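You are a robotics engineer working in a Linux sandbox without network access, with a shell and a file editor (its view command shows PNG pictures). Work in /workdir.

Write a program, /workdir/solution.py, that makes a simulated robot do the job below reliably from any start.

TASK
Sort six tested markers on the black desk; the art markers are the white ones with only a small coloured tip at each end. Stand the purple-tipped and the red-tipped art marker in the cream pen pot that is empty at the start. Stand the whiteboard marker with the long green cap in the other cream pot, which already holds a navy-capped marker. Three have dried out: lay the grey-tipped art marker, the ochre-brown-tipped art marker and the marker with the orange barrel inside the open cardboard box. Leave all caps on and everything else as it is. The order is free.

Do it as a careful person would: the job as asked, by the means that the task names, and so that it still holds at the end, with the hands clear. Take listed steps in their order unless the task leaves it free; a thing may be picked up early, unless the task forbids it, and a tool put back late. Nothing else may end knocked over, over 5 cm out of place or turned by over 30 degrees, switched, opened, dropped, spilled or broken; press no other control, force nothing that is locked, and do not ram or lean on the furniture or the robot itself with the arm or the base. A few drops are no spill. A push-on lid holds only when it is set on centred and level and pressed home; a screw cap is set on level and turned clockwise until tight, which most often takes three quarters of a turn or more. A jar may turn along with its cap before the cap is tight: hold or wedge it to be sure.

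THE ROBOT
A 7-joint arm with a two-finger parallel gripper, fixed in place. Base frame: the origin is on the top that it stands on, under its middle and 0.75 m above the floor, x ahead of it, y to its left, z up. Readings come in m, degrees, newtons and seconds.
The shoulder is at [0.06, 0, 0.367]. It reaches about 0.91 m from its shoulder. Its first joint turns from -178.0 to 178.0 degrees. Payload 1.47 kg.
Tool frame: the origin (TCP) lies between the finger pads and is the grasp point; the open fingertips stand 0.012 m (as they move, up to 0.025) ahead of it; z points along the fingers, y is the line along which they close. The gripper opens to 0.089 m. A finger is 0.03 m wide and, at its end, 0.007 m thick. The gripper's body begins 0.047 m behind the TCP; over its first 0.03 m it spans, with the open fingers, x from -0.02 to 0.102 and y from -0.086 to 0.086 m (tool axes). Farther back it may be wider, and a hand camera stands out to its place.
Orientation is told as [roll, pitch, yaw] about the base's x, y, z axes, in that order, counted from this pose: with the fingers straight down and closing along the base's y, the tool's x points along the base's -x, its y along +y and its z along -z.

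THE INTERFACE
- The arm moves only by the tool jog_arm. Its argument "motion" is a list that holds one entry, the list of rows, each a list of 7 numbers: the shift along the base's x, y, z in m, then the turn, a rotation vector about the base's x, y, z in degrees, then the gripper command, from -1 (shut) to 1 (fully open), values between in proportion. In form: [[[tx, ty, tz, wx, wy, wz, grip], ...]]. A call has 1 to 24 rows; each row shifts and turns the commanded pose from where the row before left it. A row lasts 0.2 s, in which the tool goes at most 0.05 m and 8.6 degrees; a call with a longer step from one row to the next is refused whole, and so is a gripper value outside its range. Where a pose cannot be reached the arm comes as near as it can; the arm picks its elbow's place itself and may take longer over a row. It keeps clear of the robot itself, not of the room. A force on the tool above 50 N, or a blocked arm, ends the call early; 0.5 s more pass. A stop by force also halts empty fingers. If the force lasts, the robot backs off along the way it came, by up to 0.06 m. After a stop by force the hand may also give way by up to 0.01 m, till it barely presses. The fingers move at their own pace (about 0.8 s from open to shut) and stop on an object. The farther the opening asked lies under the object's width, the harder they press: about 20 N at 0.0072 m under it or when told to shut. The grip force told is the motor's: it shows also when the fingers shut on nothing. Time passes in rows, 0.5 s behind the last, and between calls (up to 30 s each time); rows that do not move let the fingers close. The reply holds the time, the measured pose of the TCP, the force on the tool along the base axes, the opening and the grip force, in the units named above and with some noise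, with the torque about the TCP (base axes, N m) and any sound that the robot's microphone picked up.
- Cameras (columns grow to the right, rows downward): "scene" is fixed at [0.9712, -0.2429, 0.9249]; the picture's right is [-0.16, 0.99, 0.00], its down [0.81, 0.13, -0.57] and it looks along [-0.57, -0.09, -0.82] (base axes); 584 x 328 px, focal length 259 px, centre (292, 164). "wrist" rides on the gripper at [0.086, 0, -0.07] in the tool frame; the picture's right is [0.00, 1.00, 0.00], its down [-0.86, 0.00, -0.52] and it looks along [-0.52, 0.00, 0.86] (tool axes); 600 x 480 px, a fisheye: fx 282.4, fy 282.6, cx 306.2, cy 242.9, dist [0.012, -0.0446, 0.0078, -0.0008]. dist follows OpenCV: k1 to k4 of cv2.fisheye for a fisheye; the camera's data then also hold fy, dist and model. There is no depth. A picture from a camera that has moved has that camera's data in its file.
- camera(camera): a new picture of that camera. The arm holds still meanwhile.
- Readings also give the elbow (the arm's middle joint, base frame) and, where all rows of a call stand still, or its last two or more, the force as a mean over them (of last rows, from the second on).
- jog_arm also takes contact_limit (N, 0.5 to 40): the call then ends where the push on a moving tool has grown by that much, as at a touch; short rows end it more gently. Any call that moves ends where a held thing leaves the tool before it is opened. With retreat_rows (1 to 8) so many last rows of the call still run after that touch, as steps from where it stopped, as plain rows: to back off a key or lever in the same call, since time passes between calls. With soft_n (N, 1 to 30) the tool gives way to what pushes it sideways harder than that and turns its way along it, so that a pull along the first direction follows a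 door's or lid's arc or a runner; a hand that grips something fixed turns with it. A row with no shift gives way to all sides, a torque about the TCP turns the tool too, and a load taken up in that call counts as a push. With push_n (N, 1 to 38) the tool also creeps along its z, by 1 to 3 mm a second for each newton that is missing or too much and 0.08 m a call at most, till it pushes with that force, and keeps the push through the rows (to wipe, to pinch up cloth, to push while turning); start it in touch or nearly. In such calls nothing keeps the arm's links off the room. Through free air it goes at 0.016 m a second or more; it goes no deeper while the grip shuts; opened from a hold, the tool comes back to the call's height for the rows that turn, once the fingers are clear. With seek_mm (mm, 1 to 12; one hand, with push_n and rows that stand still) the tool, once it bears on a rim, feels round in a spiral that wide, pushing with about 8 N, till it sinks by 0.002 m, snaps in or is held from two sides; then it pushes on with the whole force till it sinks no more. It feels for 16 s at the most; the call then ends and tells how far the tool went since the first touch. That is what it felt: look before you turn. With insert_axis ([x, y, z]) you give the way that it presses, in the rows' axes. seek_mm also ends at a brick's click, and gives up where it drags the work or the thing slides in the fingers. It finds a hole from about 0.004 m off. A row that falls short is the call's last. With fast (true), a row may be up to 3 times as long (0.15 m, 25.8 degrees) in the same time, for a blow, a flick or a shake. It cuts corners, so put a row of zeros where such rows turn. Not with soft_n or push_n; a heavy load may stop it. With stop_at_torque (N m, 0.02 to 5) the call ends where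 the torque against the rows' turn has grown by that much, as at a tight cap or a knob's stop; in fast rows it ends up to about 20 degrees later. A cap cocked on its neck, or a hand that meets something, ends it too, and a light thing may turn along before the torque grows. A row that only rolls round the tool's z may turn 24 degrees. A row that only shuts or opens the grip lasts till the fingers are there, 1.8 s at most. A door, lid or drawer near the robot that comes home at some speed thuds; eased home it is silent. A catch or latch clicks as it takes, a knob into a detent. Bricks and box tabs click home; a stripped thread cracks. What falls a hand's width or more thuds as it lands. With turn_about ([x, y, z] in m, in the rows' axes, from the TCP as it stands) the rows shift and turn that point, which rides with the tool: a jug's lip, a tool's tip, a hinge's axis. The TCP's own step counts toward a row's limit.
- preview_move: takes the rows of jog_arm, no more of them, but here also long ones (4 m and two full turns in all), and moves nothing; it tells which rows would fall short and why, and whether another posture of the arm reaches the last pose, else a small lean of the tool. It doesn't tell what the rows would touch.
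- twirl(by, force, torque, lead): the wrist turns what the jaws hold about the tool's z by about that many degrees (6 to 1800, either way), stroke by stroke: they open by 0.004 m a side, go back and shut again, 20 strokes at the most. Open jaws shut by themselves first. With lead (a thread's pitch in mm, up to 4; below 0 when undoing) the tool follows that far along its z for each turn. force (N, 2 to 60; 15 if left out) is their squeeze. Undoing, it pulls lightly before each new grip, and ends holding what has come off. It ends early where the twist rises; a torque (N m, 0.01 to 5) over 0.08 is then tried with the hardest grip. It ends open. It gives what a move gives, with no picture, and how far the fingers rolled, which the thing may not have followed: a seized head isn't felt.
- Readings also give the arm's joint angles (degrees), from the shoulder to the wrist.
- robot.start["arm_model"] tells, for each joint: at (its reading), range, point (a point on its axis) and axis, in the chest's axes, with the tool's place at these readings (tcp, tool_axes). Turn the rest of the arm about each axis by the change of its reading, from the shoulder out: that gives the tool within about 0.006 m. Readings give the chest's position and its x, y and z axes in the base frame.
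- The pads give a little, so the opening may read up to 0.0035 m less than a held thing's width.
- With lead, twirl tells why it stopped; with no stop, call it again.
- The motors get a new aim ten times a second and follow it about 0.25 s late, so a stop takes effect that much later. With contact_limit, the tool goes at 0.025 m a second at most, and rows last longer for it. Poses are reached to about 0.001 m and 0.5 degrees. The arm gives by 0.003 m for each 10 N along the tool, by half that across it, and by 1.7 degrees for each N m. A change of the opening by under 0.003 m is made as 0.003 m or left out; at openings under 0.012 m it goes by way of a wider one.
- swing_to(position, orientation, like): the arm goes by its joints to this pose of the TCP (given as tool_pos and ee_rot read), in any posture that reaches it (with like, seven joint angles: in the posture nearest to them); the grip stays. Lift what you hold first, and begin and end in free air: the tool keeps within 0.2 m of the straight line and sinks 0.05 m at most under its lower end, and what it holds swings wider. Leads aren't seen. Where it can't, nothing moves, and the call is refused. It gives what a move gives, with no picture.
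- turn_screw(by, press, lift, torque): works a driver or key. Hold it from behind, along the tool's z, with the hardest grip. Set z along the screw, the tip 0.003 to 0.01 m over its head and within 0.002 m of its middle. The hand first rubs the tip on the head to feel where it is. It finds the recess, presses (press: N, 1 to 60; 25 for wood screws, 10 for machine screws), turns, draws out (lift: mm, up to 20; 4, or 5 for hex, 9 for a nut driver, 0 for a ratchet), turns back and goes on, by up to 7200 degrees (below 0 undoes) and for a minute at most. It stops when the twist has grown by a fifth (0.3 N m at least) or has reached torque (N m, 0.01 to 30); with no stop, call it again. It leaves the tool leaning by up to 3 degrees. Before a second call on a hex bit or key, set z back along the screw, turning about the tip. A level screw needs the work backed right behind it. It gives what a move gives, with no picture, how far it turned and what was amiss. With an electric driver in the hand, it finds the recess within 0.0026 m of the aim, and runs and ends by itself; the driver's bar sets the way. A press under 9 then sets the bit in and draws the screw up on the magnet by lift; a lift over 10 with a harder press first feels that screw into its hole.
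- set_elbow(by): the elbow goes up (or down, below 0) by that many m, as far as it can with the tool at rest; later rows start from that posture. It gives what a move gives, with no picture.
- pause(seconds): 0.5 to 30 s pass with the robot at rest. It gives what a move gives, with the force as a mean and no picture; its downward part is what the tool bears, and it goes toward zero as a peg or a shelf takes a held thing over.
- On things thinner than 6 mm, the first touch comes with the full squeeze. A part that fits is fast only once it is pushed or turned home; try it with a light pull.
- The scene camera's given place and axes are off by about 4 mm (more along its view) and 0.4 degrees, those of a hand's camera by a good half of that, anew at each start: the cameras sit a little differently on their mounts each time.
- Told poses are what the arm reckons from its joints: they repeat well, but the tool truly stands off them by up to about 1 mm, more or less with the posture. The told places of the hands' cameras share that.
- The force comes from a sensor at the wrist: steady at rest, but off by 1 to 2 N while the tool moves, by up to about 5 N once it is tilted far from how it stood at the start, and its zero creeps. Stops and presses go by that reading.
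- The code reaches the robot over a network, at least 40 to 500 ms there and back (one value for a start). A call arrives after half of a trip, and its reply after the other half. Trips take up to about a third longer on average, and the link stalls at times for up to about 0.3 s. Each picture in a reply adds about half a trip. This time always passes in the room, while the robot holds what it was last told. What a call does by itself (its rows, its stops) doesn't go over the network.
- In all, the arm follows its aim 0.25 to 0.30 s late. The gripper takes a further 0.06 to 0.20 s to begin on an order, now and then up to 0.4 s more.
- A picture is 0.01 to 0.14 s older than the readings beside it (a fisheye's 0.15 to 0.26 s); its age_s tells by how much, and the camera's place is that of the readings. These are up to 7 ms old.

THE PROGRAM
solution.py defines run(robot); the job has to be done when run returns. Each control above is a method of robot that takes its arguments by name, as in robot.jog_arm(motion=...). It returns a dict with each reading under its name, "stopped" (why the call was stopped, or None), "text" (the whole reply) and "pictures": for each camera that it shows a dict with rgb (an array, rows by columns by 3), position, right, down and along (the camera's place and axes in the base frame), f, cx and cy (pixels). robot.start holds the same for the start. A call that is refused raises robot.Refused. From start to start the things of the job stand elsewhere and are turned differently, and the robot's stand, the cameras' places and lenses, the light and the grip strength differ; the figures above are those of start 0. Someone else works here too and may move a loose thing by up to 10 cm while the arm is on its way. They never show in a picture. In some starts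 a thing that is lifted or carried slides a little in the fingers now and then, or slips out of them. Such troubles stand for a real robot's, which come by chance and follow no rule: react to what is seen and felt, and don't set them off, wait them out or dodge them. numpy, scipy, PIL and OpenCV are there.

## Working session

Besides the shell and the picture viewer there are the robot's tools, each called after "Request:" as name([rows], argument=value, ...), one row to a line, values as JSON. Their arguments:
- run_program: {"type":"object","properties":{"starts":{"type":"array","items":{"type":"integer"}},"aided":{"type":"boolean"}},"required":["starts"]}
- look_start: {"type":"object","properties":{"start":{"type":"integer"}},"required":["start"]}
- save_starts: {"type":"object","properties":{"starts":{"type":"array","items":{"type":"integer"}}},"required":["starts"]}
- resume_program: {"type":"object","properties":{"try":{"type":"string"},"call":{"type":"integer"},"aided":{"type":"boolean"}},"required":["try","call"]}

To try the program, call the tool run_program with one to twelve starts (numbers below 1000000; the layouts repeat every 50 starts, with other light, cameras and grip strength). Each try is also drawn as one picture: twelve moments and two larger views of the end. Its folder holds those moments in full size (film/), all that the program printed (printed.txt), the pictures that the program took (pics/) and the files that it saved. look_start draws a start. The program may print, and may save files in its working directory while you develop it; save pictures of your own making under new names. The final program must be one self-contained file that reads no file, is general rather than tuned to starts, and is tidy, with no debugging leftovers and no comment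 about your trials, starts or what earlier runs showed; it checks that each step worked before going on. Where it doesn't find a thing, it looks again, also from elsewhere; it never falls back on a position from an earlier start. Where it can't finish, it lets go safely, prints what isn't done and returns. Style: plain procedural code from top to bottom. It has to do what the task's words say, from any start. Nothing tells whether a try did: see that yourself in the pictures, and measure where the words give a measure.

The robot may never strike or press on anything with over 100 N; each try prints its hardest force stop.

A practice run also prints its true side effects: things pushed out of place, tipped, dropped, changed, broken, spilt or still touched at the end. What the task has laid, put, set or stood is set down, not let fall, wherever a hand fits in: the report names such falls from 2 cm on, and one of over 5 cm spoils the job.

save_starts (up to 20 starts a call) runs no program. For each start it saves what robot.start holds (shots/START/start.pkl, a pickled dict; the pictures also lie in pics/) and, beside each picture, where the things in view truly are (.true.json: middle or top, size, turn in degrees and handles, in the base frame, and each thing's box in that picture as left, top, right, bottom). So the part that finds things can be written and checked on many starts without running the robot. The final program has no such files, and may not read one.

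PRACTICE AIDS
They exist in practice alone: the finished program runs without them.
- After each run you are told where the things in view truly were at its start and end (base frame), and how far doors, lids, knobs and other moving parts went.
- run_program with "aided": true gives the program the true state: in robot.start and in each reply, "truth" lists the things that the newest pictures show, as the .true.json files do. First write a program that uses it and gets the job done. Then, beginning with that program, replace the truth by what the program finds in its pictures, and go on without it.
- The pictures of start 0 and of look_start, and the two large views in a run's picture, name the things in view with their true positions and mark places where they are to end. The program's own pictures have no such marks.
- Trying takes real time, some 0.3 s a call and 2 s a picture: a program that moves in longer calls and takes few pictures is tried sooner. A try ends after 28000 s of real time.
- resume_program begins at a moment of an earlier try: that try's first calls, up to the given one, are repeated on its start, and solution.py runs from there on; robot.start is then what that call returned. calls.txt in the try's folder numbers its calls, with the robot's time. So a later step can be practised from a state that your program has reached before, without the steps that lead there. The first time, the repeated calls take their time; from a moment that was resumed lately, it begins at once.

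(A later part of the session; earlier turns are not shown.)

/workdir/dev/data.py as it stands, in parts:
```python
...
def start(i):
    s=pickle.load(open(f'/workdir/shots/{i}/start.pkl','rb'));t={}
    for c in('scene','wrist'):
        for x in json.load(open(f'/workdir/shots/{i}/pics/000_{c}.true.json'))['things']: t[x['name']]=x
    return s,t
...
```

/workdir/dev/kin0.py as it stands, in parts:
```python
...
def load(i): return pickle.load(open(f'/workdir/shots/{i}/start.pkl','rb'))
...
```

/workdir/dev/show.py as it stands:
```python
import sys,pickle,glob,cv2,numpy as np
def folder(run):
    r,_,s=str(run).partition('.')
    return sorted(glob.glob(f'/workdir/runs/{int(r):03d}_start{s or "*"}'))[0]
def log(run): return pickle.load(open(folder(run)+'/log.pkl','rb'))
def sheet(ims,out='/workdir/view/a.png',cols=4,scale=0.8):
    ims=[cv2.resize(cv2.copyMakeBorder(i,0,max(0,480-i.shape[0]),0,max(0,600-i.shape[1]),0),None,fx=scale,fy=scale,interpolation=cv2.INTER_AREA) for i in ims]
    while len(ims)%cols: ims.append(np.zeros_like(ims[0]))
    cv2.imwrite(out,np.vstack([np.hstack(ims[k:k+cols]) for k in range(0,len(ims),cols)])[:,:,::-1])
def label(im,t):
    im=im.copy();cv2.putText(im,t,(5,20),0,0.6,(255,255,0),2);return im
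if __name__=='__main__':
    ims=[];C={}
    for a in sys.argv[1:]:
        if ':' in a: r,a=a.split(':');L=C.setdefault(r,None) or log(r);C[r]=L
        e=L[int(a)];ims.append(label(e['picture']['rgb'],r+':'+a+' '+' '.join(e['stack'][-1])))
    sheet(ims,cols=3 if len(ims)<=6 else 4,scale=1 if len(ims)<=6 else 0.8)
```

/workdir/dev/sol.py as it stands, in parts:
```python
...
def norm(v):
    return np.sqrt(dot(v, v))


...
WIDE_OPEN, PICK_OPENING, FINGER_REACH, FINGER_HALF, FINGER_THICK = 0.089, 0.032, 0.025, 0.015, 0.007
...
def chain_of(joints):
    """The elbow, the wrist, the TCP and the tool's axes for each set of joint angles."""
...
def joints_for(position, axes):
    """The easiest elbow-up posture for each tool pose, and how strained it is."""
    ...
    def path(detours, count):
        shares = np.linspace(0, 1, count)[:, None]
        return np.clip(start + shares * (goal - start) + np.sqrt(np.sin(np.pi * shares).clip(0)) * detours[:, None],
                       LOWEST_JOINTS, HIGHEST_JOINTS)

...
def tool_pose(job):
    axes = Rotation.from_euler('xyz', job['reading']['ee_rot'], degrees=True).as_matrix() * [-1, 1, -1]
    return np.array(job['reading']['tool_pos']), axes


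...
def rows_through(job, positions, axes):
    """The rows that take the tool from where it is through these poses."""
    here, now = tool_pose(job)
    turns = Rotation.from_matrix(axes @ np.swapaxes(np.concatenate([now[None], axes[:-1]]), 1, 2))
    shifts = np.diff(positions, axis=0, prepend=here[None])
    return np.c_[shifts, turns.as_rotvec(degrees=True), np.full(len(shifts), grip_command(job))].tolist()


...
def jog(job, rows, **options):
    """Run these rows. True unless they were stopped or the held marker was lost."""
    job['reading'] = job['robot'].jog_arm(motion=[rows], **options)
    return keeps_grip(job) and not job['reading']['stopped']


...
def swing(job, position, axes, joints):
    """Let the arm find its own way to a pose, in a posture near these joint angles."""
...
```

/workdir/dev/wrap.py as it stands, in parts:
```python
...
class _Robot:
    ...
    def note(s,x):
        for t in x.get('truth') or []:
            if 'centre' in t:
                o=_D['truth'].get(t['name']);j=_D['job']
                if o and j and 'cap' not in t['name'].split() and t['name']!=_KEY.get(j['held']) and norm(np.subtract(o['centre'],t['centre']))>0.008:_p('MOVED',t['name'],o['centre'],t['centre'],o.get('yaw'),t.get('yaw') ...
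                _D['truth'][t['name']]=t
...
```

```bash
cd /workdir; tail -4 runs/009_start0/trace.txt; tail -22 runs/009_start3/trace.txt | sed 's/  */ /g' | cut -c1-170; for s in 1 14 24; do echo == $s; grep -E 'grey' runs/009_start$s/trace.txt | grep -v '>' | sed 's/  */ /g' | cut -c1-130 | head -20; done
```

```text
  2   1.2   picture 0 scene
  4   2.9   picture 1 wrist
  4   2.9   > look_at
  6   2.9    REFUSED jog_arm row 1 steps farther than a row can; nothing moved
 38 58.0 picture 8 wrist
 38 58.0 < note_held 0.008 0.91 ERR mm [ 1.4 -1. 1.7] yaw 0.1 tilt 98/92 [[-78.606, 0.0, -9.837], [57.306, 0.0, 46.17]]
 38 58.0 < note_container box True 0.82 0.29 ERR mm [ 0.7 -0.6] yaw -0.7 
 38 58.0 < note_cap True ERR mm [ 1.4 -1. 1.7] yaw 0.1 tilt 98/92 
 38 58.0 < plan_rest orange box ([-0.001, -0.02, -0.001, 0.002, 0.123], 2.325) 
 38 58.0 > lower_onto box
 39 58.0 PREVIEW would fall short: row 5, 6 (row 5: the arm would meet the robot's body; short by 0.036 m and 9.0 degrees; another posture of the arm reaches the last pos
 40 58.0 REFUSED swing_to it found no way there; nothing moved
 40 58.0 < lower_onto box False 
 40 58.0 > look_at
 42 58.0 jog [ 0.304 -0.005 0.209] [-119. 57. 103. 151. -34. 74. -108.] w 0.0156 F [ 0.1 -0.1 -0.6] 
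 43 66.6 REFUSED swing_to it found no way there; nothing moved
 45 68.2 picture 9 wrist
 45 68.2 < note_held 0.007 0.91 ERR mm [ 0.2 -1. 1.4] yaw -0.1 tilt 80/79 [[-80.049, 0.0, -2.787], [59.922, 0.0, 42.126]]
 45 68.2 < note_container box True 0.69 0.31 ERR mm [ 0.7 -0.4] yaw -1.1 
 45 68.2 < plan_rest orange box ([-0.002, -0.02, 0.026, 0.001, 0.144], 2.299) 
 45 68.2 > lower_onto box
 46 68.2 PREVIEW would fall short: row 10, 11, 12 (row 10: the arm would meet the robot's body; short by 0.043 m and 23.0 degrees; another posture of the arm reaches the 
 47 68.2 REFUSED swing_to it found no way there; nothing moved
 47 68.2 < lower_onto box False 
 47 68.2 > look_at
 49 68.2 REFUSED jog_arm row 1 steps farther than a row can; nothing moved
== 1
 20 22.1 < note_marker grey False 0.36 
 24 26.8 < note_marker grey True 0.75 ERR mm [-310.4 441.3 0.3] yaw 1.1 tilt 90/90 
145 232.8 < plan_grip grey box (1, [0.342, 0.077, -0.006], 1.833) 
150 240.7 < note_marker grey True 0.76 ERR mm [-308.4 432.9 0.3] yaw 1.7 tilt 90/90 
150 240.7 < hover_over grey True 
153 246.1 < pick_up grey False 
158 250.8 < note_marker grey True 0.78 ERR mm [-305.7 430.1 0.3] yaw 1.7 tilt 90/90 
158 250.8 < find_again grey None 
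158 250.8 < sort_marker grey False 
158 250.8 < plan_grip grey box (1, [0.301, 0.072, -0.005], 1.809) 
163 258.5 < note_marker grey False 0.45 ERR mm [-305.7 430.1 0.3] yaw 1.7 tilt 90/90 
163 258.5 < hover_over grey False 
163 258.5 < pick_up grey False 
168 264.3 < note_marker grey True 0.79 ERR mm [-306.1 429.9 0.3] yaw 1.9 tilt 90/90 
168 264.3 < find_again grey None 
168 264.3 < sort_marker grey False 
201 316.8 < plan_grip grey box (1, [0.287, 0.078, 0.015], 2.804) 
206 326.1 < note_marker grey True 0.75 ERR mm [-307.7 431.3 0.3] yaw 1.4 tilt 90/90 
206 326.1 < hover_over grey True 
209 331.5 < pick_up grey False 
== 14
 20 25.0 < note_marker grey False 0.53 
 24 29.2 < note_marker grey True 0.68 ERR mm [-3.3 -2.1 0.3] yaw -2.0 tilt 90/90 
 57 87.5 < plan_grip grey box (-1, [0.448, 0.062, 0.012], 3.086) 
 62 99.1 < note_marker grey True 0.82 ERR mm [ 1.4 -1. 0.3] yaw -0.1 tilt 90/90 
 62 99.1 < hover_over grey True 
 66 106.6 < pick_up grey True 
 66 106.6 < plan_rest grey box ([-0.0, 0.016, -0.028, 0.007, 0.083], 2.162) 
 70 114.5 < plan_rest grey box ([-0.002, 0.015, 0.021, 0.007, 0.159], 2.380) 
 88 138.7 < note_inside grey box False 0.38 ERR mm [-1.7 -5.2 5.8] yaw 2.7 tilt 84/90 
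 92 143.7 < note_inside grey box False 0.41 ERR mm [-1.7 -5.2 5.8] yaw 2.7 tilt 84/90 
 92 143.7 < check_inside grey box False 
 96 147.8 < note_marker grey False 0.40 ERR mm [-1.7 -5.2 5.8] yaw 2.7 tilt 84/90 
100 151.8 < note_marker grey False 0.49 ERR mm [-1.7 -5.2 5.8] yaw 2.7 tilt 84/90 
104 156.1 < note_inside grey box False 0.38 ERR mm [-1.7 -5.2 5.8] yaw 2.7 tilt 84/90 
108 160.0 < note_inside grey box False 0.46 ERR mm [-1.7 -5.2 5.8] yaw 2.7 tilt 84/90 
108 160.0 < check_inside grey box False 
112 165.6 < note_marker grey True 0.81 ERR mm [-257.8 -363.7 -3.7] yaw 32.7 tilt 90/90 
112 165.6 < find_again grey None 
112 165.6 < sort_marker grey False 
210 349.5 < plan_grip grey box (-1, [0.297, 0.075, -0.009], 2.554) 
== 24
 20 22.6 < note_marker grey True 0.81 ERR mm [-7.5 0.5 0.3] yaw 0.3 tilt 90/90 
 24 26.9 < note_marker grey True 0.81 ERR mm [ 308.9 -429.7 0.3] yaw 1.8 tilt 90/90 
141 200.9 < plan_grip grey box (1, [0.568, 0.061, -0.023], 4.000) 
146 208.7 < note_marker grey True 0.79 ERR mm [ 310.8 -433. 0.3] yaw 2.3 tilt 90/90 
146 208.7 < hover_over grey True 
149 214.1 < pick_up grey False 
154 218.4 < note_marker grey True 0.78 ERR mm [ 309.1 -436.7 0.3] yaw 2.5 tilt 90/90 
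154 218.4 < find_again grey None 
154 218.4 < sort_marker grey False 
154 218.4 < plan_grip grey box (1, [0.605, 0.062, 0.014], 3.944) 
159 225.8 < note_marker grey True 0.75 ERR mm [ 311. -432.5 0.3] yaw 1.9 tilt 90/90 
159 225.8 < hover_over grey True 
162 231.6 < pick_up grey False 
167 236.3 < note_marker grey True 0.77 ERR mm [ 311.1 -435. 0.3] yaw 2.1 tilt 90/90 
167 236.3 < find_again grey None 
167 236.3 < sort_marker grey False 
230 360.4 < plan_grip grey box (1, [0.589, 0.062, 0.014], 4.026) 
236 374.3 < note_marker grey True 0.75 ERR mm [ 310.6 -432.5 0.3] yaw 1.9 tilt 90/90 
236 374.3 < hover_over grey True 
239 379.7 < pick_up grey False 
```

```bash
cd /workdir; sed -i "s/if o and j and 'cap' not in t\['name'\].split()/if o and j and t['name'] in _KEY.values()/" dev/wrap.py; python - <<'EOF'
import sys;sys.path.insert(0,'dev')
import show,cv2,numpy as np
def pick(run,f):
    L=show.log(run);return [(k,e) for k,e in enumerate(L) if f(e)]
ims=[]
for run,f,n in (('9.1',lambda e:e['call']==24,1),('9.1',lambda e:e['call']==150,1),('9.14',lambda e:e['call'] in(88,92,112),3),('9.24',lambda e:e['call']==20,1)):
    for k,e in pick(run,f)[:n]: ims.append(show.label(e['picture']['rgb'],f'{run}:{k}'))
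show.sheet(ims,cols=3,scale=1)
EOF
sed -n '/sort_marker orange/,$p' runs/009_start3/trace.txt | grep -E 'jog|swing|PREV|> l' | sed 's/  */ /g' | cut -c1-130 | head -14; echo; sed -n '/sort_marker orange/,/^115/p' runs/009_start4/trace.txt | grep -E 'jog|swing|PREV|> l|False|plan' | sed 's/  */ /g' | cut -c1-120 | head -64
```

```text
 25 31.9 jog [0.795 0.12 0.249] [ 8. 60. -14. 44. 38. 72. -38.] w 0.0315 F [-0.2 0.7 -0.8] 
 27 36.8 jog [0.561 0.092 0.141] [ 12. 24. -7. 119. 32. 41. -112.] w 0.0315 F [-0.3 0.5 -0.6] 
 30 41.3 jog [0.561 0.09 0.07 ] [ 12. 34. -6. 118. 39. 33. -117.] w 0.0315 F [-0.1 0. -0.9] 
 31 43.3 jog [0.56 0.09 0.029] [ 9. 40. -2. 116. 42. 28. -121.] w 0.0315 F [-0.2 0.3 -0.4] 
 32 45.8 jog [0.56 0.089 0.029] [ 9. 40. -3. 116. 42. 28. -121.] w 0.0156 F [-0.3 0.1 -0.4] 
 33 47.6 jog [0.561 0.091 0.14 ] [ 13. 24. -8. 119. 32. 40. -110.] w 0.0156 F [-0.5 0.1 -0.7] 
 33 49.5 > look_at
 35 49.5 jog [0.29 0.041 0.206] [-125. 46. 123. 162. -30. 62. -115.] w 0.0156 F [-0.2 0. -0.2] 
 36 56.2 REFUSED swing_to it found no way there; nothing moved
 38 58.0 > lower_onto box
 39 58.0 PREVIEW would fall short: row 5, 6 (row 5: the arm would meet the robot's body; short by 0.036 m and 9.0 degrees; another
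 40 58.0 REFUSED swing_to it found no way there; nothing moved
 40 58.0 > look_at
 42 58.0 jog [ 0.304 -0.005 0.209] [-119. 57. 103. 151. -34. 74. -108.] w 0.0156 F [ 0.1 -0.1 -0.6] 

 24 29.1 < plan_grip orange box (-1, [0.465, 0.069, -0.004], 2.160) 
 25 29.1 jog [0.753 0.096 0.248] [ 16. 49. -27. 65. 48. 70. -49.] w 0.0323 F [ 0. 0. -0.3] 
 27 33.8 jog [0.56 0.066 0.14 ] [ 77. 61. -69. 112. 38. 54. 82.] w 0.0323 F [0. 0.2 0.3] 
 28 38.7 swing [0.559 0.066 0.141] [ 23. 28. -7. 113. -28. 51. 127.] w 0.0323 
 31 42.2 jog [0.563 0.065 0.071] [ 24. 38. -8. 111. -30. 44. 131.] w 0.0323 F [-0.1 0.4 0.8] 
 32 44.0 jog [0.562 0.064 0.03 ] [ 24. 44. -9. 109. -31. 40. 133.] w 0.0323 F [-0.2 0.2 0.2] 
 33 46.5 jog [0.562 0.064 0.03 ] [ 24. 44. -9. 109. -31. 40. 132.] w 0.0157 F [-0.3 0.1 0.3] 
 34 48.1 jog [0.561 0.065 0.14 ] [ 24. 29. -9. 113. -28. 50. 126.] w 0.0157 F [-0.3 0.2 -0.3] 
 34 49.8 < plan_rest orange box ([0.002, 0.021, 3.158, 0.002, 0.233], 1.545) 
 34 49.8 > look_at
 36 49.8 jog [ 0.304 -0.089 0.22 ] [-31. -19. 10. 153. 5. 62. 175.] w 0.0157 F [-0.3 0.1 -0.5] 
 38 56.5 < plan_rest orange box ([0.002, 0.024, 0.04, 0.008, 0.307], 2.692) 
 38 56.5 > lower_onto box
 40 56.5 jog [ 0.204 -0.032 0.133] [-28. -7. 7. 164. 8. 57. 152.] w 0.0157 F [ 0.1 0.3 -0.4] 
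 43 61.5 jog [ 0.208 -0.034 0.103] [-28. -0. 7. 165. 9. 48. 150.] w 0.0157 F [-0.3 0.2 -0.1] 
 45 65.3 < note_container box False 0.42 ERR mm [-0.4 -3.9] yaw -0.3 
 45 65.3 < still_in_line box False 
 46 65.3 jog [ 0.207 -0.033 0.132] [-28. -9. 6. 165. 9. 56. 151.] w 0.0157 F [ 0.1 0.4 -0.1] 
 46 66.9 < lower_onto box False 
 46 66.9 > look_at
 48 66.9 jog [ 0.344 -0.078 0.209] [-25. -2. 8. 139. 2. 69. 145.] w 0.0157 F [ 0. 0.1 -0.2] 
 50 70.7 < plan_rest orange box ([0.002, 0.009, 0.03, 0.007, 0.291], 3.173) 
 50 70.7 > lower_onto box
 52 70.7 jog [ 0.204 -0.046 0.133] [-28. -9. 5. 165. 7. 56. 150.] w 0.0157 F [0.1 0.3 0. ] 
 55 75.8 jog [ 0.208 -0.046 0.102] [-28. -1. 5. 165. 7. 47. 150.] w 0.0157 F [ 0.1 0.4 -0.1] 
 57 79.5 < note_container box False 0.44 ERR mm [ 0.9 -2.8] yaw 0.5 
 57 79.5 < still_in_line box False 
 58 79.5 jog [ 0.207 -0.046 0.133] [-28. -9. 4. 165. 7. 55. 150.] w 0.0157 F [ 0. 0.2 -0.3] 
 58 81.2 < lower_onto box False 
 58 81.2 > look_at
 60 81.2 jog [0.248 0.099 0.19 ] [ 6. -15. 42. 156. -12. 65. 152.] w 0.0157 F [ 0. 0.7 -0.2] 
 62 86.4 < plan_rest orange box ([0.002, 0.011, 0.037, 0.009, 0.348], 3.597) 
 62 86.4 > lower_onto box
 64 86.4 jog [ 0.206 -0.044 0.132] [-28. -10. 3. 166. 9. 55. 146.] w 0.0157 F [-0.1 -0.2 -0.5] 
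 67 93.2 jog [ 0.206 -0.045 0.104] [-28. -6. 2. 169. 13. 44. 141.] w 0.0157 F [-0.1 0.5 -0.2] 
 70 96.7 jog [ 0.207 -0.046 0.1 ] [-29. -5. 1. 170. 15. 42. 141.] w 0.0157 F [-0.1 0. -0.2] 
 71 98.4 jog [ 0.208 -0.046 0.042] [-28. 14. 3. 167. 22. 27. 134.] w 0.0157 F [ 0. 0.2 -0.3] 
 73 102.8 < still_in_line box False 
 74 102.8 jog [ 0.206 -0.046 0.133] [-28. -15. -1. 170. 11. 52. 144.] w 0.0157 F [-0.3 0.5 -0.4] 
 74 104.9 < lower_onto box False 
 74 104.9 > look_at
 76 104.9 jog [ 0.253 -0.122 0.236] [-38. -34. -7. 162. 11. 63. 137.] w 0.0157 F [ 0.2 0.2 -0.2] 
 78 108.6 < plan_rest orange box ([0.002, -0.012, 0.039, 0.012, 0.266], 4.847) 
 78 108.6 > lower_onto box
 80 108.6 jog [ 0.202 -0.067 0.132] [-34. -16. 4. 170. 6. 50. 146.] w 0.0157 F [-0.3 0.4 0.1] 
 81 112.8 REFUSED swing_to it found no way there; nothing moved
 84 114.4 jog [ 0.203 -0.067 0.104] [-34. -8. 4. 170. 8. 42. 145.] w 0.0157 F [-0.2 0.2 -0.1] 
 87 118.0 jog [ 0.199 -0.065 0.101] [-33. -7. 4. 171. 8. 40. 144.] w 0.0157 F [-0.2 0.2 -0.1] 
 88 119.7 jog [ 0.2 -0.065 0.046] [-33. 11. 4. 169. 10. 24. 142.] w 0.0157 F [-0.2 0.1 0. ] 
 90 124.1 < still_in_line box False 
 91 124.1 jog [ 0.199 -0.066 0.133] [-33. -18. 3. 172. 7. 50. 145.] w 0.0157 F [ 0.2 0.5 -0.5] 
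 91 126.0 < lower_onto box False 
 91 126.0 > look_at
 93 126.0 jog [ 0.269 -0.074 0.167] [-13. -9. -11. 156. 3. 59. 2.] w 0.0157 F [-0.2 0.6 -0.4] 
 94 131.9 jog [ 0.33 -0.099 0.203] [ -4. -1. -15. 140. -2. 69. -142.] w 0.0157 F [-0.2 0.5 0.1] 
 96 138.3 < plan_rest orange box ([-0.002, 0.028, 3.12, 0.036, -0.288], 24.523) 
 96 138.3 < put_down box False 
 96 138.3 < plan_rest orange desk ([0.0, -0.0, 2.494, 0.0, 0.011], 0.020) 
 96 138.3 > lower_onto desk
 98 138.3 jog [ 0.426 -0.075 0.167] [ 6. 10. -14. 132. -6. 55. 0.] w 0.0157 F [-0.2 0.3 0.2] 
 99 145.8 jog [ 0.509 -0.011 0.128] [ 26. 23. -25. 126. 1. 42. 129.] w 0.0157 F [-0.1 0.3 0.1] 
102 151.4 jog [ 0.509 -0.01 0.096] [ 25. 27. -23. 126. 3. 38. 128.] w 0.0157 F [-0.4 0.4 -0.2] 
105 155.2 jog [ 0.509 -0.01 0.093] [ 25. 28. -23. 125. 3. 38. 128.] w 0.0157 F [-0.2 0.4 0.1] 
106 156.8 jog [ 0.509 -0.009 0.04 ] [ 23. 36. -20. 124. 6. 31. 127.] w 0.0157 F [-0.3 0.5 0. ] STOP stopped in row 13: t
```

View /workdir/view/a.png

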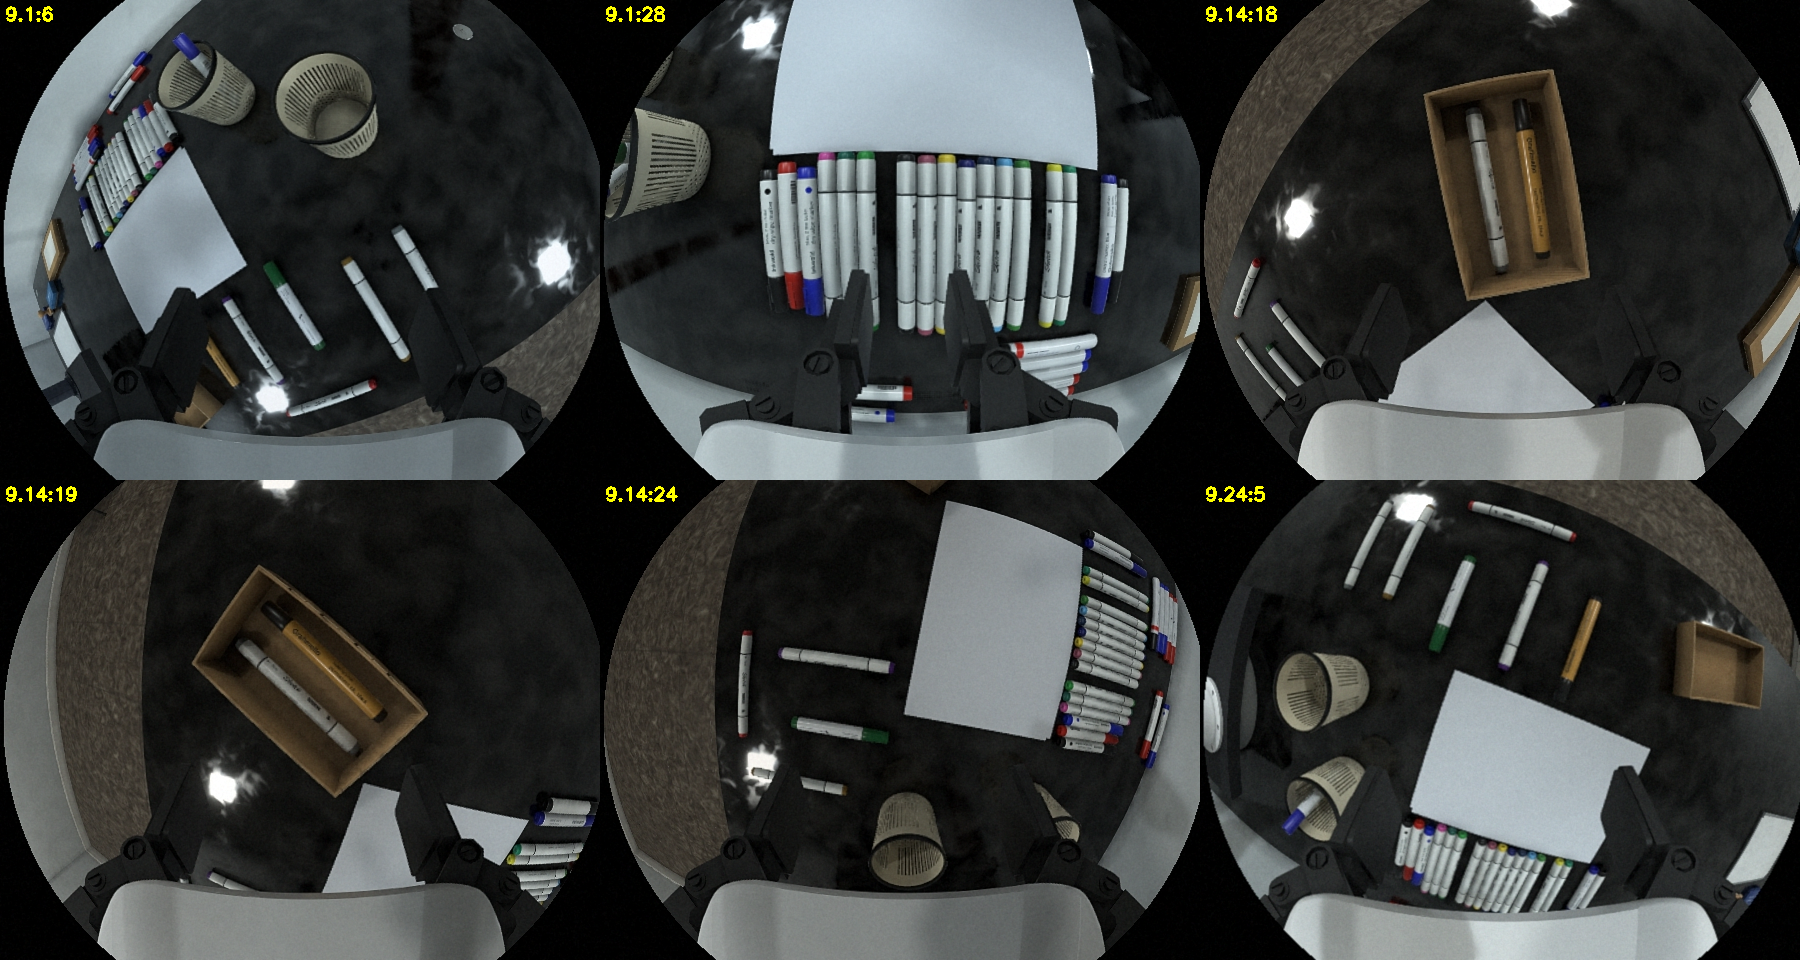

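```bash
cd /workdir; grep -h -B2 -A2 'REFUSED' runs/00[4567]*/printed.txt | sed 's/  */ /g' | cut -c1-150 | head -40; grep -h 'swing_to' runs/00[4567]*/calls.txt | head -30 | cut -c1-220; grep -c 'swing \[' runs/009*/trace.txt | paste -s; python - <<'EOF'
import pickle
s=pickle.load(open('/workdir/shots/3/start.pkl','rb'))
print([ (j['range']) for j in s['arm_model']['joints']] if 'joints' in s['arm_model'] else s['arm_model'])
EOF
```

```text
 39 52.9 < note_container box True ERR mm [-0.1 -3.2] yaw -0.1
 39 52.9 < plan_rest orange box ([0.0, 0.02, 3.166, 0.004, -0.192], 1.625) 
 40 52.9 REFUSED swing_to it found no way there; nothing moved
 40 52.9 > look_at
 41 52.9 swing [0.382 0.085 0.206] [ 22. 9. -12. 127. 8. 74. 141.] w 0.0156 
--
 43 56.7 < note_container box True ERR mm [-2.8 -0.3] yaw -0.5
 43 56.7 < plan_rest orange box ([0.0, 0.02, 3.181, 0.004, -0.202], 1.627) 
 44 56.7 REFUSED swing_to it found no way there; nothing moved
 44 56.7 > look_at
 45 56.7 swing [0.317 0.145 0.225] [ 54. -14. -23. 147. -8. 62. -96.] w 0.0156 
--
 50 68.5 < note_container box False ERR mm [-1.7 -1.5] yaw -0.3
 50 68.5 > look_at
 51 68.5 REFUSED swing_to it found no way there; nothing moved
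 53 70.0 picture 14 wrist
 53 70.0 < note_container box False ERR mm [-1.7 -1.5] yaw -0.3
--
 53 70.0 > put_down desk
 53 70.0 < plan_rest orange desk ([-0.0, 0.0, -0.702, 0.0, -0.0], 0.015) 
 54 70.0 REFUSED swing_to it found no way there; nothing moved
 54 70.0 < plan_rest orange desk ([-0.0, 0.0, -0.684, 0.0, 0.002], 0.015) 
 55 70.0 REFUSED swing_to it found no way there; nothing moved
 55 70.0 < plan_rest orange desk ([-0.0, -0.0, -0.691, 0.0, 0.0], 0.015) 
 56 70.0 REFUSED swing_to it found no way there; nothing moved
 56 70.0 < plan_rest orange desk ([0.0, 0.0, -0.695, 0.0, 0.0], 0.015) 
 57 70.0 REFUSED swing_to it found no way there; nothing moved
 57 70.0 < put_down desk False 
 57 70.0 > find_markers
--
103 141.4 < note_container empty pot True ERR mm [ 3.7 -8.5]
103 141.4 < plan_rest purple empty pot ([0.014, 0.007, 1.936, 0.0, 0.015, 0.008], 0.029) 
104 141.4 REFUSED swing_to it found no way there; nothing moved
104 141.4 > look_at
105 141.4 swing [0.826 0.174 0.291] [ 5. 60. 10. 40. 8. 60. 1.] w 0.0147 
--
107 146.1 < note_container empty pot True ERR mm [ 0.7 -2.2]
107 146.1 < plan_rest purple empty pot ([0.012, 0.01, 1.947, 0.0, 0.013, 0.011], 0.030) 
108 146.1 REFUSED swing_to it found no way there; nothing moved
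108 146.1 > look_at
1 3.7 s swing_to
19 24.2 s swing_to
23 28.0 s swing_to
27 33.6 s swing_to
31 36.9 s swing_to
35 44.2 s swing_to
39 49.7 s swing_to
1 3.5 s swing_to
1 3.5 s swing_to
2 6.3 s swing_to
25 26.4 s swing_to
35 37.9 s swing_to
42 47.1 s swing_to
45 51.0 s swing_to
66 68.1 s swing_to
3 4.2 s swing_to
4 6.1 s swing_to
7 8.3 s swing_to
10 12.9 s swing_to
13 16.2 s swing_to
16 20.7 s swing_to
20 29.7 s swing_to
24 34.0 s swing_to
28 41.2 s swing_to
37 51.9 s swing_to
40 55.7 s swing_to
43 63.7 s swing_to
46 67.5 s swing_to
51 77.2 s swing_to
54 80.7 s swing_to
runs/009_start0/trace.txt:0	runs/009_start1/trace.txt:3	runs/009_start11/trace.txt:3	runs/009_start14/trace.txt:4	runs/009_start17/trace.txt:1	runs/009_start24/trace.txt:1	runs/009_start27/trace.txt:0	runs/009_start3/trace.txt:0	runs/009_start32/trace.txt:0	runs/009_start4/trace.txt:4	runs/009_start5/trace.txt:0	runs/009_start6/trace.txt:1
{'at': [42.18, 2.99, 7.3, 105.96, -0.31, 71.05, -130.41], 'range': [[-175.0, 175.0], [-116.0, 118.0], [-175.0, 175.0], [-3.0, 181.0], [-175.0, 175.0], [-95.0, 178.0], [-175.0, 175.0]], 'point': [[0.06, 0.0, 0.0], [0.06, 0.0, 0.0], [0.0713, 0.0103, 0.2926], [0.1054, 0.0501, 0.2899], [0.332, 0.3157, 0.2521], [0.332, 0.3157, 0.2521], [0.3812, 0.3737, 0.1551]], 'axis': [[0.0, 0.0, 1.0], [-0.6715, 0.741, 0.0], [0.0387, 0.0351, 0.9986], [-0.7601, 0.6497, 0.0066], [0.613, 0.7204, -0.3245], [-0.7613, 0.6484, 0.0014], [-0.0009, 0.0011, -1.0]], 'slides': [False, False, False, False, False, False, False], 'tcp': [0.3811, 0.3738, 0.0053], 'tool_axes': [[-1.0, 0.0001, 0.0009], [0.0001, 1.0, 0.0011], [-0.0009, 0.0011, -1.0]]}
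```

```bash
cd /workdir; cat > dev/exp1.py <<'EOF'

np.set_printoptions(precision=0, suppress=True, linewidth=200)
def run(robot):
    F=open('trace.txt','w')
    job = {'robot': robot, 'reading': robot.start,'held':None,'opening':WIDE_OPEN}
    def sw(q):
        q=np.radians(q);_,_,p,a=chain_of(q[None]);t=job['reading']['clock']
        r=job['reading'];swing(job,p[0],a[0],q)
        print('  swing',np.degrees(q),'->',np.array(job['reading']['joint angles']),'REFUSED' if r is job['reading'] else '','z %.2f'%p[0,2],'%.1fs'%(job['reading']['clock']-t),file=F)
    def jogpath(A,G,parts,elbow=False):
        qs=np.radians(np.linspace(A,G,201));_,_,P,T=chain_of(qs)
        steps=np.abs(rows_through(job,P,T));prog=np.cumsum(np.maximum(norm(steps[:,:3])/0.035,norm(steps[:,3:6])/7))
        stops=np.searchsorted(prog,np.linspace(0,prog[-1],int(prog[-1])+2)[1:])
        for part in np.array_split(stops,parts):
            jog(job,rows_through(job,P[part],T[part]))
            print('  jog',len(part),np.degrees(qs[part[-1]]),'->',np.array(job['reading']['joint angles']),'%.3f'%norm(tool_pose(job)[0]-P[part[-1]]),file=F)
            if elbow:
                job['reading']=robot.set_elbow(by=0.2);print('     elbow',np.array(job['reading']['joint angles']),file=F)
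    A=np.array([13,20,-8,119,32,44,-110.]);W=np.array([-125,46,123,162,-30,62,-115.])
    _,_,p,a=chain_of(np.radians(W)[None]);G=np.degrees(joints_for(p,a)[0][0]);print('G',G,file=F)
    sw([20,10,0,110,0,60,-60]);sw(A)
    print('jog whole',file=F);jogpath(A,G,1)
    for k in range(2):job['reading']=robot.set_elbow(by=0.3);print('     elbow',np.array(job['reading']['joint angles']),job['reading']['text'][:100],file=F)
    sw(G);sw([20,10,0,110,0,60,-60]);sw(A)
    print('jog parts',file=F);jogpath(A,G,5)
    sw([20,10,0,110,0,60,-60]);sw(A)
    print('jog parts elbow',file=F);jogpath(A,G,4,True)
    sw([20,10,0,110,0,60,-60]);sw(A)
    print('swing whole',file=F);sw(G)
    for z in (0.18,0.15,0.13,0.11):
        q=np.degrees(joints_for(p*[1,1,0]+[-0.05,0,z],a)[0][0]);sw(q)
    sw([20,10,0,110,0,60,-60])
    for q in ([20,10,0,110,0,60,170],[20,10,0,110,0,60,-170],[-30,-20,0,160,0,60,170],[-30,-20,0,160,0,60,-170],[20,50,0,60,0,60,0]):sw(q)
    F.close()
EOF
cat dev/sol.py dev/exp1.py > solution.py
```

```text
(no output)
```

Request:
run_program(starts=[3], aided=true)

```text
start 3: the program ran to its end; ended at 113 s after 36 calls; force stops 0; side effects: none; picture: runs/010_start3/film.png
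truly, at the start (base frame, m): purple-tipped art marker middle [0.64, 0.07, 0.007], turned 0.0 degrees; front pen pot middle [0.899, 0.233, 0.057], turned 24.0 degrees; green-capped Fernsteep whiteboard marker middle [0.73, 0.082, 0.008], turned 0.0 degrees; back pen pot middle [0.807, 0.378, 0.057], turned 20.0 degrees; brown-tipped art marker middle [0.82, 0.03, 0.007], turned 0.0 degrees; cardboard box top [0.223, 0.092, 0.003], turned -53.0 degrees; orange permanent marker middle [0.56, 0.082, 0.008], turned 0.0 degrees; grey-tipped art marker middle [0.89, 0.03, 0.007], turned 0.0 degrees; red-tipped art marker middle [0.69, -0.06, 0.007], turned 90.0 degrees; black-capped Inkwold whiteboard marker middle [0.367, 0.446, 0.008], turned 4.0 degrees; navy-capped Dolmiska whiteboard marker middle [0.385, 0.448, 0.008], turned 4.0 degrees; chisel end cap middle [0.438, 0.4, 0.007], turned -176.0 degrees; chisel end cap middle [0.454, 0.4, 0.007], turned -176.0 degrees; teal-tipped art marker middle [0.433, 0.46, 0.007], turned 4.0 degrees; chisel end cap middle [0.486, 0.401, 0.007], turned -177.0 degrees; yellow-tipped art marker middle [0.449, 0.46, 0.007], turned 4.0 degrees
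truly, at the end (base frame, m): purple-tipped art marker middle [0.64, 0.07, 0.007], turned 0.0 degrees; front pen pot middle [0.899, 0.233, 0.057], turned 24.0 degrees; green-capped Fernsteep whiteboard marker middle [0.73, 0.082, 0.008], turned 0.0 degrees; back pen pot middle [0.807, 0.378, 0.057], turned 20.0 degrees; brown-tipped art marker middle [0.82, 0.03, 0.007], turned 0.0 degrees; orange permanent marker middle [0.56, 0.082, 0.008], turned 0.0 degrees; grey-tipped art marker middle [0.89, 0.03, 0.007], turned 0.0 degrees; red-tipped art marker middle [0.69, -0.06, 0.007], turned 90.0 degrees; marker cap middle [0.831, 0.403, 0.118], turned 0.0 degrees; navy-capped Dolmiska whiteboard marker middle [0.823, 0.378, 0.066], turned 0.0 degrees; marker cap middle [0.73, 0.136, 0.008], turned 0.0 degrees; fine end cap middle [0.64, 0.13, 0.007], turned 0.0 degrees; fine end cap middle [0.82, 0.09, 0.007], turned 0.0 degrees; chisel end cap middle [0.646, 0.4, 0.007], turned -179.0 degrees; chisel end cap middle [0.63, 0.4, 0.007], turned -179.0 degrees; chisel end cap middle [0.614, 0.4, 0.007], turned -179.0 degrees
```

```bash
cd /workdir; cat runs/010_start3/trace.txt | sed 's/  */ /g;s/\. / /g;s/\.\]/]/g'
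```

```text
G [ 73 35 -90 141 -135 -64 -15]
 swing [ 20 10 0 110 0 60 -60] -> [ 21 10 -2 110 1 60 -60] z 0.30 2.4s
 swing [ 13 20 -8 119 32 44 -110] -> [ 13 20 -8 119 32 44 -110] z 0.18 2.0s
jog whole
 jog 21 [ 73 35 -90 141 -135 -64 -15] -> [-125 47 123 162 -31 62 -114] 0.002
 elbow [-155 30 156 164 -3 55 -137] clock: 11.6
tool_pos: [0.2903, 0.0415, 0.206]
ee_rot: [0.4, 14.3, -35.8]
wrist_force: [0.0, 0.0, 0.1
 elbow [-166 28 168 164 4 55 -143] clock: 12.9
tool_pos: [0.2903, 0.0414, 0.2059]
ee_rot: [0.5, 14.3, -35.8]
wrist_force: [-0.2, 0.2, 0
 swing [ 73 35 -90 141 -135 -64 -15] -> [ 72 34 -89 141 -136 -64 -14] z 0.21 6.6s
 swing [ 20 10 0 110 0 60 -60] -> [ 24 10 -5 110 1 60 -60] z 0.30 3.6s
 swing [ 13 20 -8 119 32 44 -110] -> [ 13 20 -8 119 32 44 -110] z 0.18 2.1s
jog parts
 jog 5 [ 26 23 -25 124 -3 21 -90] -> [ 26 23 -26 124 -2 21 -91] 0.001
 jog 4 [ 39 27 -44 129 -42 -4 -68] -> [ 44 28 -46 131 -23 -5 -84] 0.000
 jog 4 [ 54 31 -64 134 -83 -30 -45] -> [ 18 13 -21 144 -46 -12 -90] 0.000
 jog 4 [ 64 33 -78 138 -111 -49 -29] -> [-104 24 101 159 -40 19 -112] 0.001
 jog 4 [ 73 35 -90 141 -135 -64 -15] -> [-125 47 122 162 -31 62 -114] 0.001
 swing [ 20 10 0 110 0 60 -60] -> [ 20 10 -0 110 0 60 -60] z 0.30 4.1s
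 swing [ 13 20 -8 119 32 44 -110] -> [ 13 20 -8 119 32 44 -110] z 0.18 2.0s
jog parts elbow
 jog 6 [ 29 24 -30 125 -12 15 -85] -> [ 32 25 -32 125 -10 15 -86] 0.001
 elbow [ 19 22 -20 124 -25 17 -75]
 jog 5 [ 47 29 -54 132 -62 -17 -56] -> [ 45 27 -51 134 -55 -16 -65] 0.001
 elbow [ 43 25 -47 136 -43 -15 -76]
 jog 5 [ 62 33 -75 137 -105 -45 -32] -> [ -93 18 90 156 -41 11 -110] 0.001
 elbow [-105 8 112 159 9 7 -147]
 jog 5 [ 73 35 -90 141 -135 -64 -15] -> [-140 35 139 163 -15 56 -128] 0.001
 elbow [-157 30 158 163 -2 55 -138]
 swing [ 20 10 0 110 0 60 -60] -> [ 20 10 0 110 -0 60 -60] z 0.30 4.5s
 swing [ 13 20 -8 119 32 44 -110] -> [ 13 20 -8 119 32 44 -110] z 0.18 2.1s
swing whole
 swing [ 73 35 -90 141 -135 -64 -15] -> [ 73 34 -89 141 -136 -63 -14] z 0.21 4.3s
 swing [-100 -29 86 152 -138 -55 -15] -> [-100 -29 86 152 -138 -55 -15] z 0.18 4.4s
 swing [ 69 26 -82 153 -136 -48 -17] -> [ 68 25 -81 153 -136 -47 -16] z 0.15 4.3s
 swing [ 59 24 -71 153 -135 -43 -17] -> [ 58 24 -70 153 -136 -42 -16] z 0.13 1.3s
 swing [ 47 24 -59 153 -134 -38 -18] -> [ 46 24 -57 152 -134 -38 -18] z 0.11 1.3s
 swing [ 20 10 0 110 0 60 -60] -> [ 25 10 -5 110 1 60 -61] z 0.30 3.8s
 swing [ 20 10 0 110 0 60 170] -> [ 23 10 -4 110 1 60 169] z 0.30 5.5s
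 swing [ 20 10 0 110 0 60 -170] -> [ 19 10 1 110 0 60 -170] z 0.30 7.7s
 swing [-30 -20 0 160 0 60 170] -> [-31 -20 1 160 1 60 169] z 0.19 7.6s
 swing [ -30 -20 0 160 0 60 -170] -> [ -26 -20 -4 160 -2 60 -169] z 0.19 7.6s
 swing [20 50 0 60 0 60 0] -> [20 50 -1 60 1 60 -0] z 0.24 4.3s
```

```bash
cd /workdir; cat > dev/at.py <<'EOF'
"""python dev/at.py RUN.START:call call ... -> view/a.png"""
import sys;sys.path.insert(0,'/workdir/dev')
import show
ims=[]
for a in sys.argv[1:]:
    if ':' in a: r,a=a.split(':');L=show.log(r)
    e=min(L,key=lambda e:abs(e['call']-int(a)));ims.append(show.label(e['picture']['rgb'],f"{r}:{e['call']} "+' '.join(e['stack'][-1])))
show.sheet(ims,cols=3 if len(ims)<=6 else 4,scale=0.9 if len(ims)<=6 else 0.7)
EOF
cat > dev/tr.sh <<'EOF'
# sh dev/tr.sh RUN START FROM TO
awk -v a=$3 -v b=$4 '$1>=a && $1<=b' /workdir/runs/$(printf %03d $1)_start$2/trace.txt | grep -v -E 'picture|> look_at|MOVED (pink|navy|teal|yellow)' | sed 's/  */ /g;s/\. / /g;s/\.\]/]/g;s/the force on the tool changed.*//' | cut -c1-150
EOF
sh dev/tr.sh 9 4 38 73 | grep -E 'note_held|note_cap'; sh dev/tr.sh 9 4 85 90 | grep -E 'note_held'; sh dev/tr.sh 9 4 212 236 ; python dev/at.py 9.4:45 57 69 73 90 218 222 225
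```

```text
 38 56.5 < note_held 0.006 0.81 ERR mm [-12.2 3.7 -1.9] yaw -0.5 tilt 103/80 [[-75.697, 0.0, -17.664], [52.004, 0.0, 55.145]]
 38 56.5 < note_cap True ERR mm [ 2.6 -2.2 1.9] yaw -0.5 tilt 77/80 
 42 61.5 < note_held 0.005 0.76 ERR mm [-0.3 -0.7 0.1] yaw 0.1 tilt 92/93 [[36.72, 0.0, 44.945], [-92.981, 0.0, -24.237]]
 45 65.3 < note_held 0.002 0.74 ERR mm [-0.3 -0.5 -0.2] yaw -0.5 tilt 91/91 [[37.457, 0.0, 44.262], [-93.607, 0.0, -22.303]]
 50 70.7 < note_held 0.004 0.84 ERR mm [ 2.4 -0.3 0.9] yaw -2.1 tilt 83/85 [[34.066, 0.0, 43.261], [-95.796, 0.0, -25.62]]
 54 75.8 < note_held 0.004 0.76 ERR mm [-0.7 -0.2 -0.5] yaw -0.1 tilt 91/91 [[37.783, 0.0, 44.074], [-93.668, 0.0, -21.723]]
 57 79.5 < note_held 0.000 0.77 ERR mm [-0.3 -0.4 0.4] yaw 0.3 tilt 90/90 [[37.772, 0.0, 43.858], [-93.749, 0.0, -21.801]]
 62 86.4 < note_held 0.003 0.81 ERR mm [ 0.2 1.2 -0.5] yaw -0.4 tilt 101/99 [[36.721, 0.0, 42.305], [-96.299, 0.0, -20.26]]
 66 93.2 < note_held 0.010 0.78 ERR mm [-1.5 0.6 -3 ] yaw 1.0 tilt 95/89 [[40.94, 0.0, 40.187], [-96.94, 0.0, -10.78]]
 69 96.7 < note_held 0.001 0.79 ERR mm [-1.7 0.9 -3.7] yaw -0.1 tilt 91/84 [[40.93, 0.0, 39.726], [-97.533, 0.0, -9.636]]
 73 102.8 < note_held 0.028 0.64 ERR mm [23.5 -2.9 2.4] yaw -2.4 tilt 85/84 [[17.009, 0.0, 31.826], [-115.972, 0.0, -30.822]]
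 86 118.0 < note_held 0.001 0.80 ERR mm [-1.7 0.3 -2.2] yaw 0.2 tilt 90/83 [[41.726, 0.0, 37.948], [-97.432, 0.0, -9.421]]
 90 124.1 < note_held 0.032 0.60 ERR mm [28.7 -2.7 2.8] yaw -1.6 tilt 85/83 [[12.735, 0.0, 28.206], [-121.986, 0.0, -30.607]]
212 342.2 jog [0.732 0.134 0.032] [ 32 81 -32 44 8 66 110] w 0.0317 F [0.1 0.6 0 ] 
213 344.6 jog [0.731 0.135 0.032] [ 32 81 -32 44 8 66 110] w 0.0157 F [ 0 0.4 -0.1] 
214 345.9 jog [0.732 0.136 0.142] [ 36 69 -36 51 9 72 106] w 0.0157 F [0.2 0.8 0.1] 
214 347.8 < pick_up green True 
214 347.8 > put_down navy pot
214 347.8 < plan_rest green navy pot ([-0.022, 0.001, 2.665, 0.006, -0.004, 0.009], 0.855) 
216 347.8 jog [0.722 0.37 0.303] [ 36 56 -13 41 6 68 32] w 0.0157 F [ 0 0.5 -0.4] 
218 354.3 < note_held 0.006 0.86 ERR mm [ 2.3 0.2 -2.9] yaw 0.7 tilt 77/80 [[91.227, 0.0, 77.562], [-24.21, 0.0, 13.546]]
218 354.3 < note_container navy pot True 0.58 ERR mm [ 0.4 -0.4] 
218 354.3 < standing_in navy ([[0.83, 0.398, 0.006], [0.833, 0.407, 0.148]], 0.880) 
218 354.3 < note_inside navy navy pot True 
218 354.3 < plan_rest green navy pot ([0.002, -0.001, 2.046, 0.001, 0.008, 0.004], 0.082) 
218 354.3 > lower_onto navy pot
220 354.3 jog [0.804 0.376 0.302] [ 40 54 -13 68 56 2 135] w 0.0157 F [ 0.3 0.4 -0.6] 
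222 362.8 < note_held 0.004 0.83 ERR mm [ 2.2 0 -0.2] yaw 3.1 tilt 5/7 [[90.536, 0.0, 73.969], [-26.335, 0.0, 12.61]]
222 362.8 < still_in_line navy pot True 
223 362.8 jog [0.802 0.376 0.244] [ 31 59 3 66 59 -8 121] w 0.0157 F [-0.3 0.2 0.1] 
225 367.6 < note_held 0.001 0.83 ERR mm [ 2.1 -0.5 0.9] yaw 2.8 tilt 4/5 [[90.769, 0.0, 72.721], [-26.73, 0.0, 12.574]]
225 367.6 < note_container navy pot True 0.54 ERR mm [ 3.3 -3.8] 
225 367.6 < still_in_line navy pot True 
226 367.6 jog [0.804 0.371 0.236] [ 28 61 10 65 58 -10 117] w 0.0157 F [ 0.1 0.4 -0.1] 
227 369.2 jog [0.797 0.366 0.12 ] [ 16 79 34 59 39 -23 111] w 0.0157 F [-0.1 0.7 0.2] 
228 374.6 MOVED green-capped Fernsteep whiteboard marker [0.813, 0.375, 0.065] [0.793, 0.367, 0.065] -60.0 -58.0 15
228 374.6 jog [0.797 0.366 0.12 ] [ 16 79 34 59 39 -23 111] w 0.0218 F [ 0 0.5 -0.1] 
229 375.7 jog [0.807 0.373 0.299] [ 37 55 -10 67 60 -0 128] w 0.0218 F [-0.1 0.5 -0.1] 
229 378.8 < lower_onto navy pot True 
229 378.8 < put_down navy pot True 
229 378.8 > check_inside green navy pot
230 378.8 jog [0.808 0.374 0.299] [ 38 55 -10 67 60 -0 128] w 0.0890 F [-0.1 0.5 -0.2] 
232 380.3 jog [0.748 0.376 0.241] [ 39 61 -16 46 1 55 40] w 0.0890 F [-0.4 0.8 0.1] 
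234 387.3 < note_container navy pot True 0.51 ERR mm [ 2.2 -0.2] 
234 387.3 < standing_in navy ([[0.825, 0.348, 0.006], [0.81, 0.418, 0.129]], 0.857) 
234 387.3 < note_inside navy navy pot True 
234 387.3 < standing_in green ([[0.832, 0.381, 0.006], [0.778, 0.36, 0.125]], 0.802) 
234 387.3 < note_inside green navy pot True ERR mm [14.4 4.1 -4.2] yaw -11.0 tilt 26/15 
234 387.3 < check_inside green navy pot True 
234 387.3 < sort_marker green True 
234 387.3 > sort_marker brown
234 387.3 < plan_grip brown box (1, [0.053, 0.063, -0.13], 130.548) 
234 387.3 > rake_in brown
234 387.3 < plan_rake brown ([0.368, 0.007, 0.084], 0.225) 
234 387.3 > hover_over brown
235 387.3 jog [0.748 0.376 0.241] [ 39 61 -16 46 1 55 40] w 0.0317 F [ 0.1 0.5 -0.1] 
```

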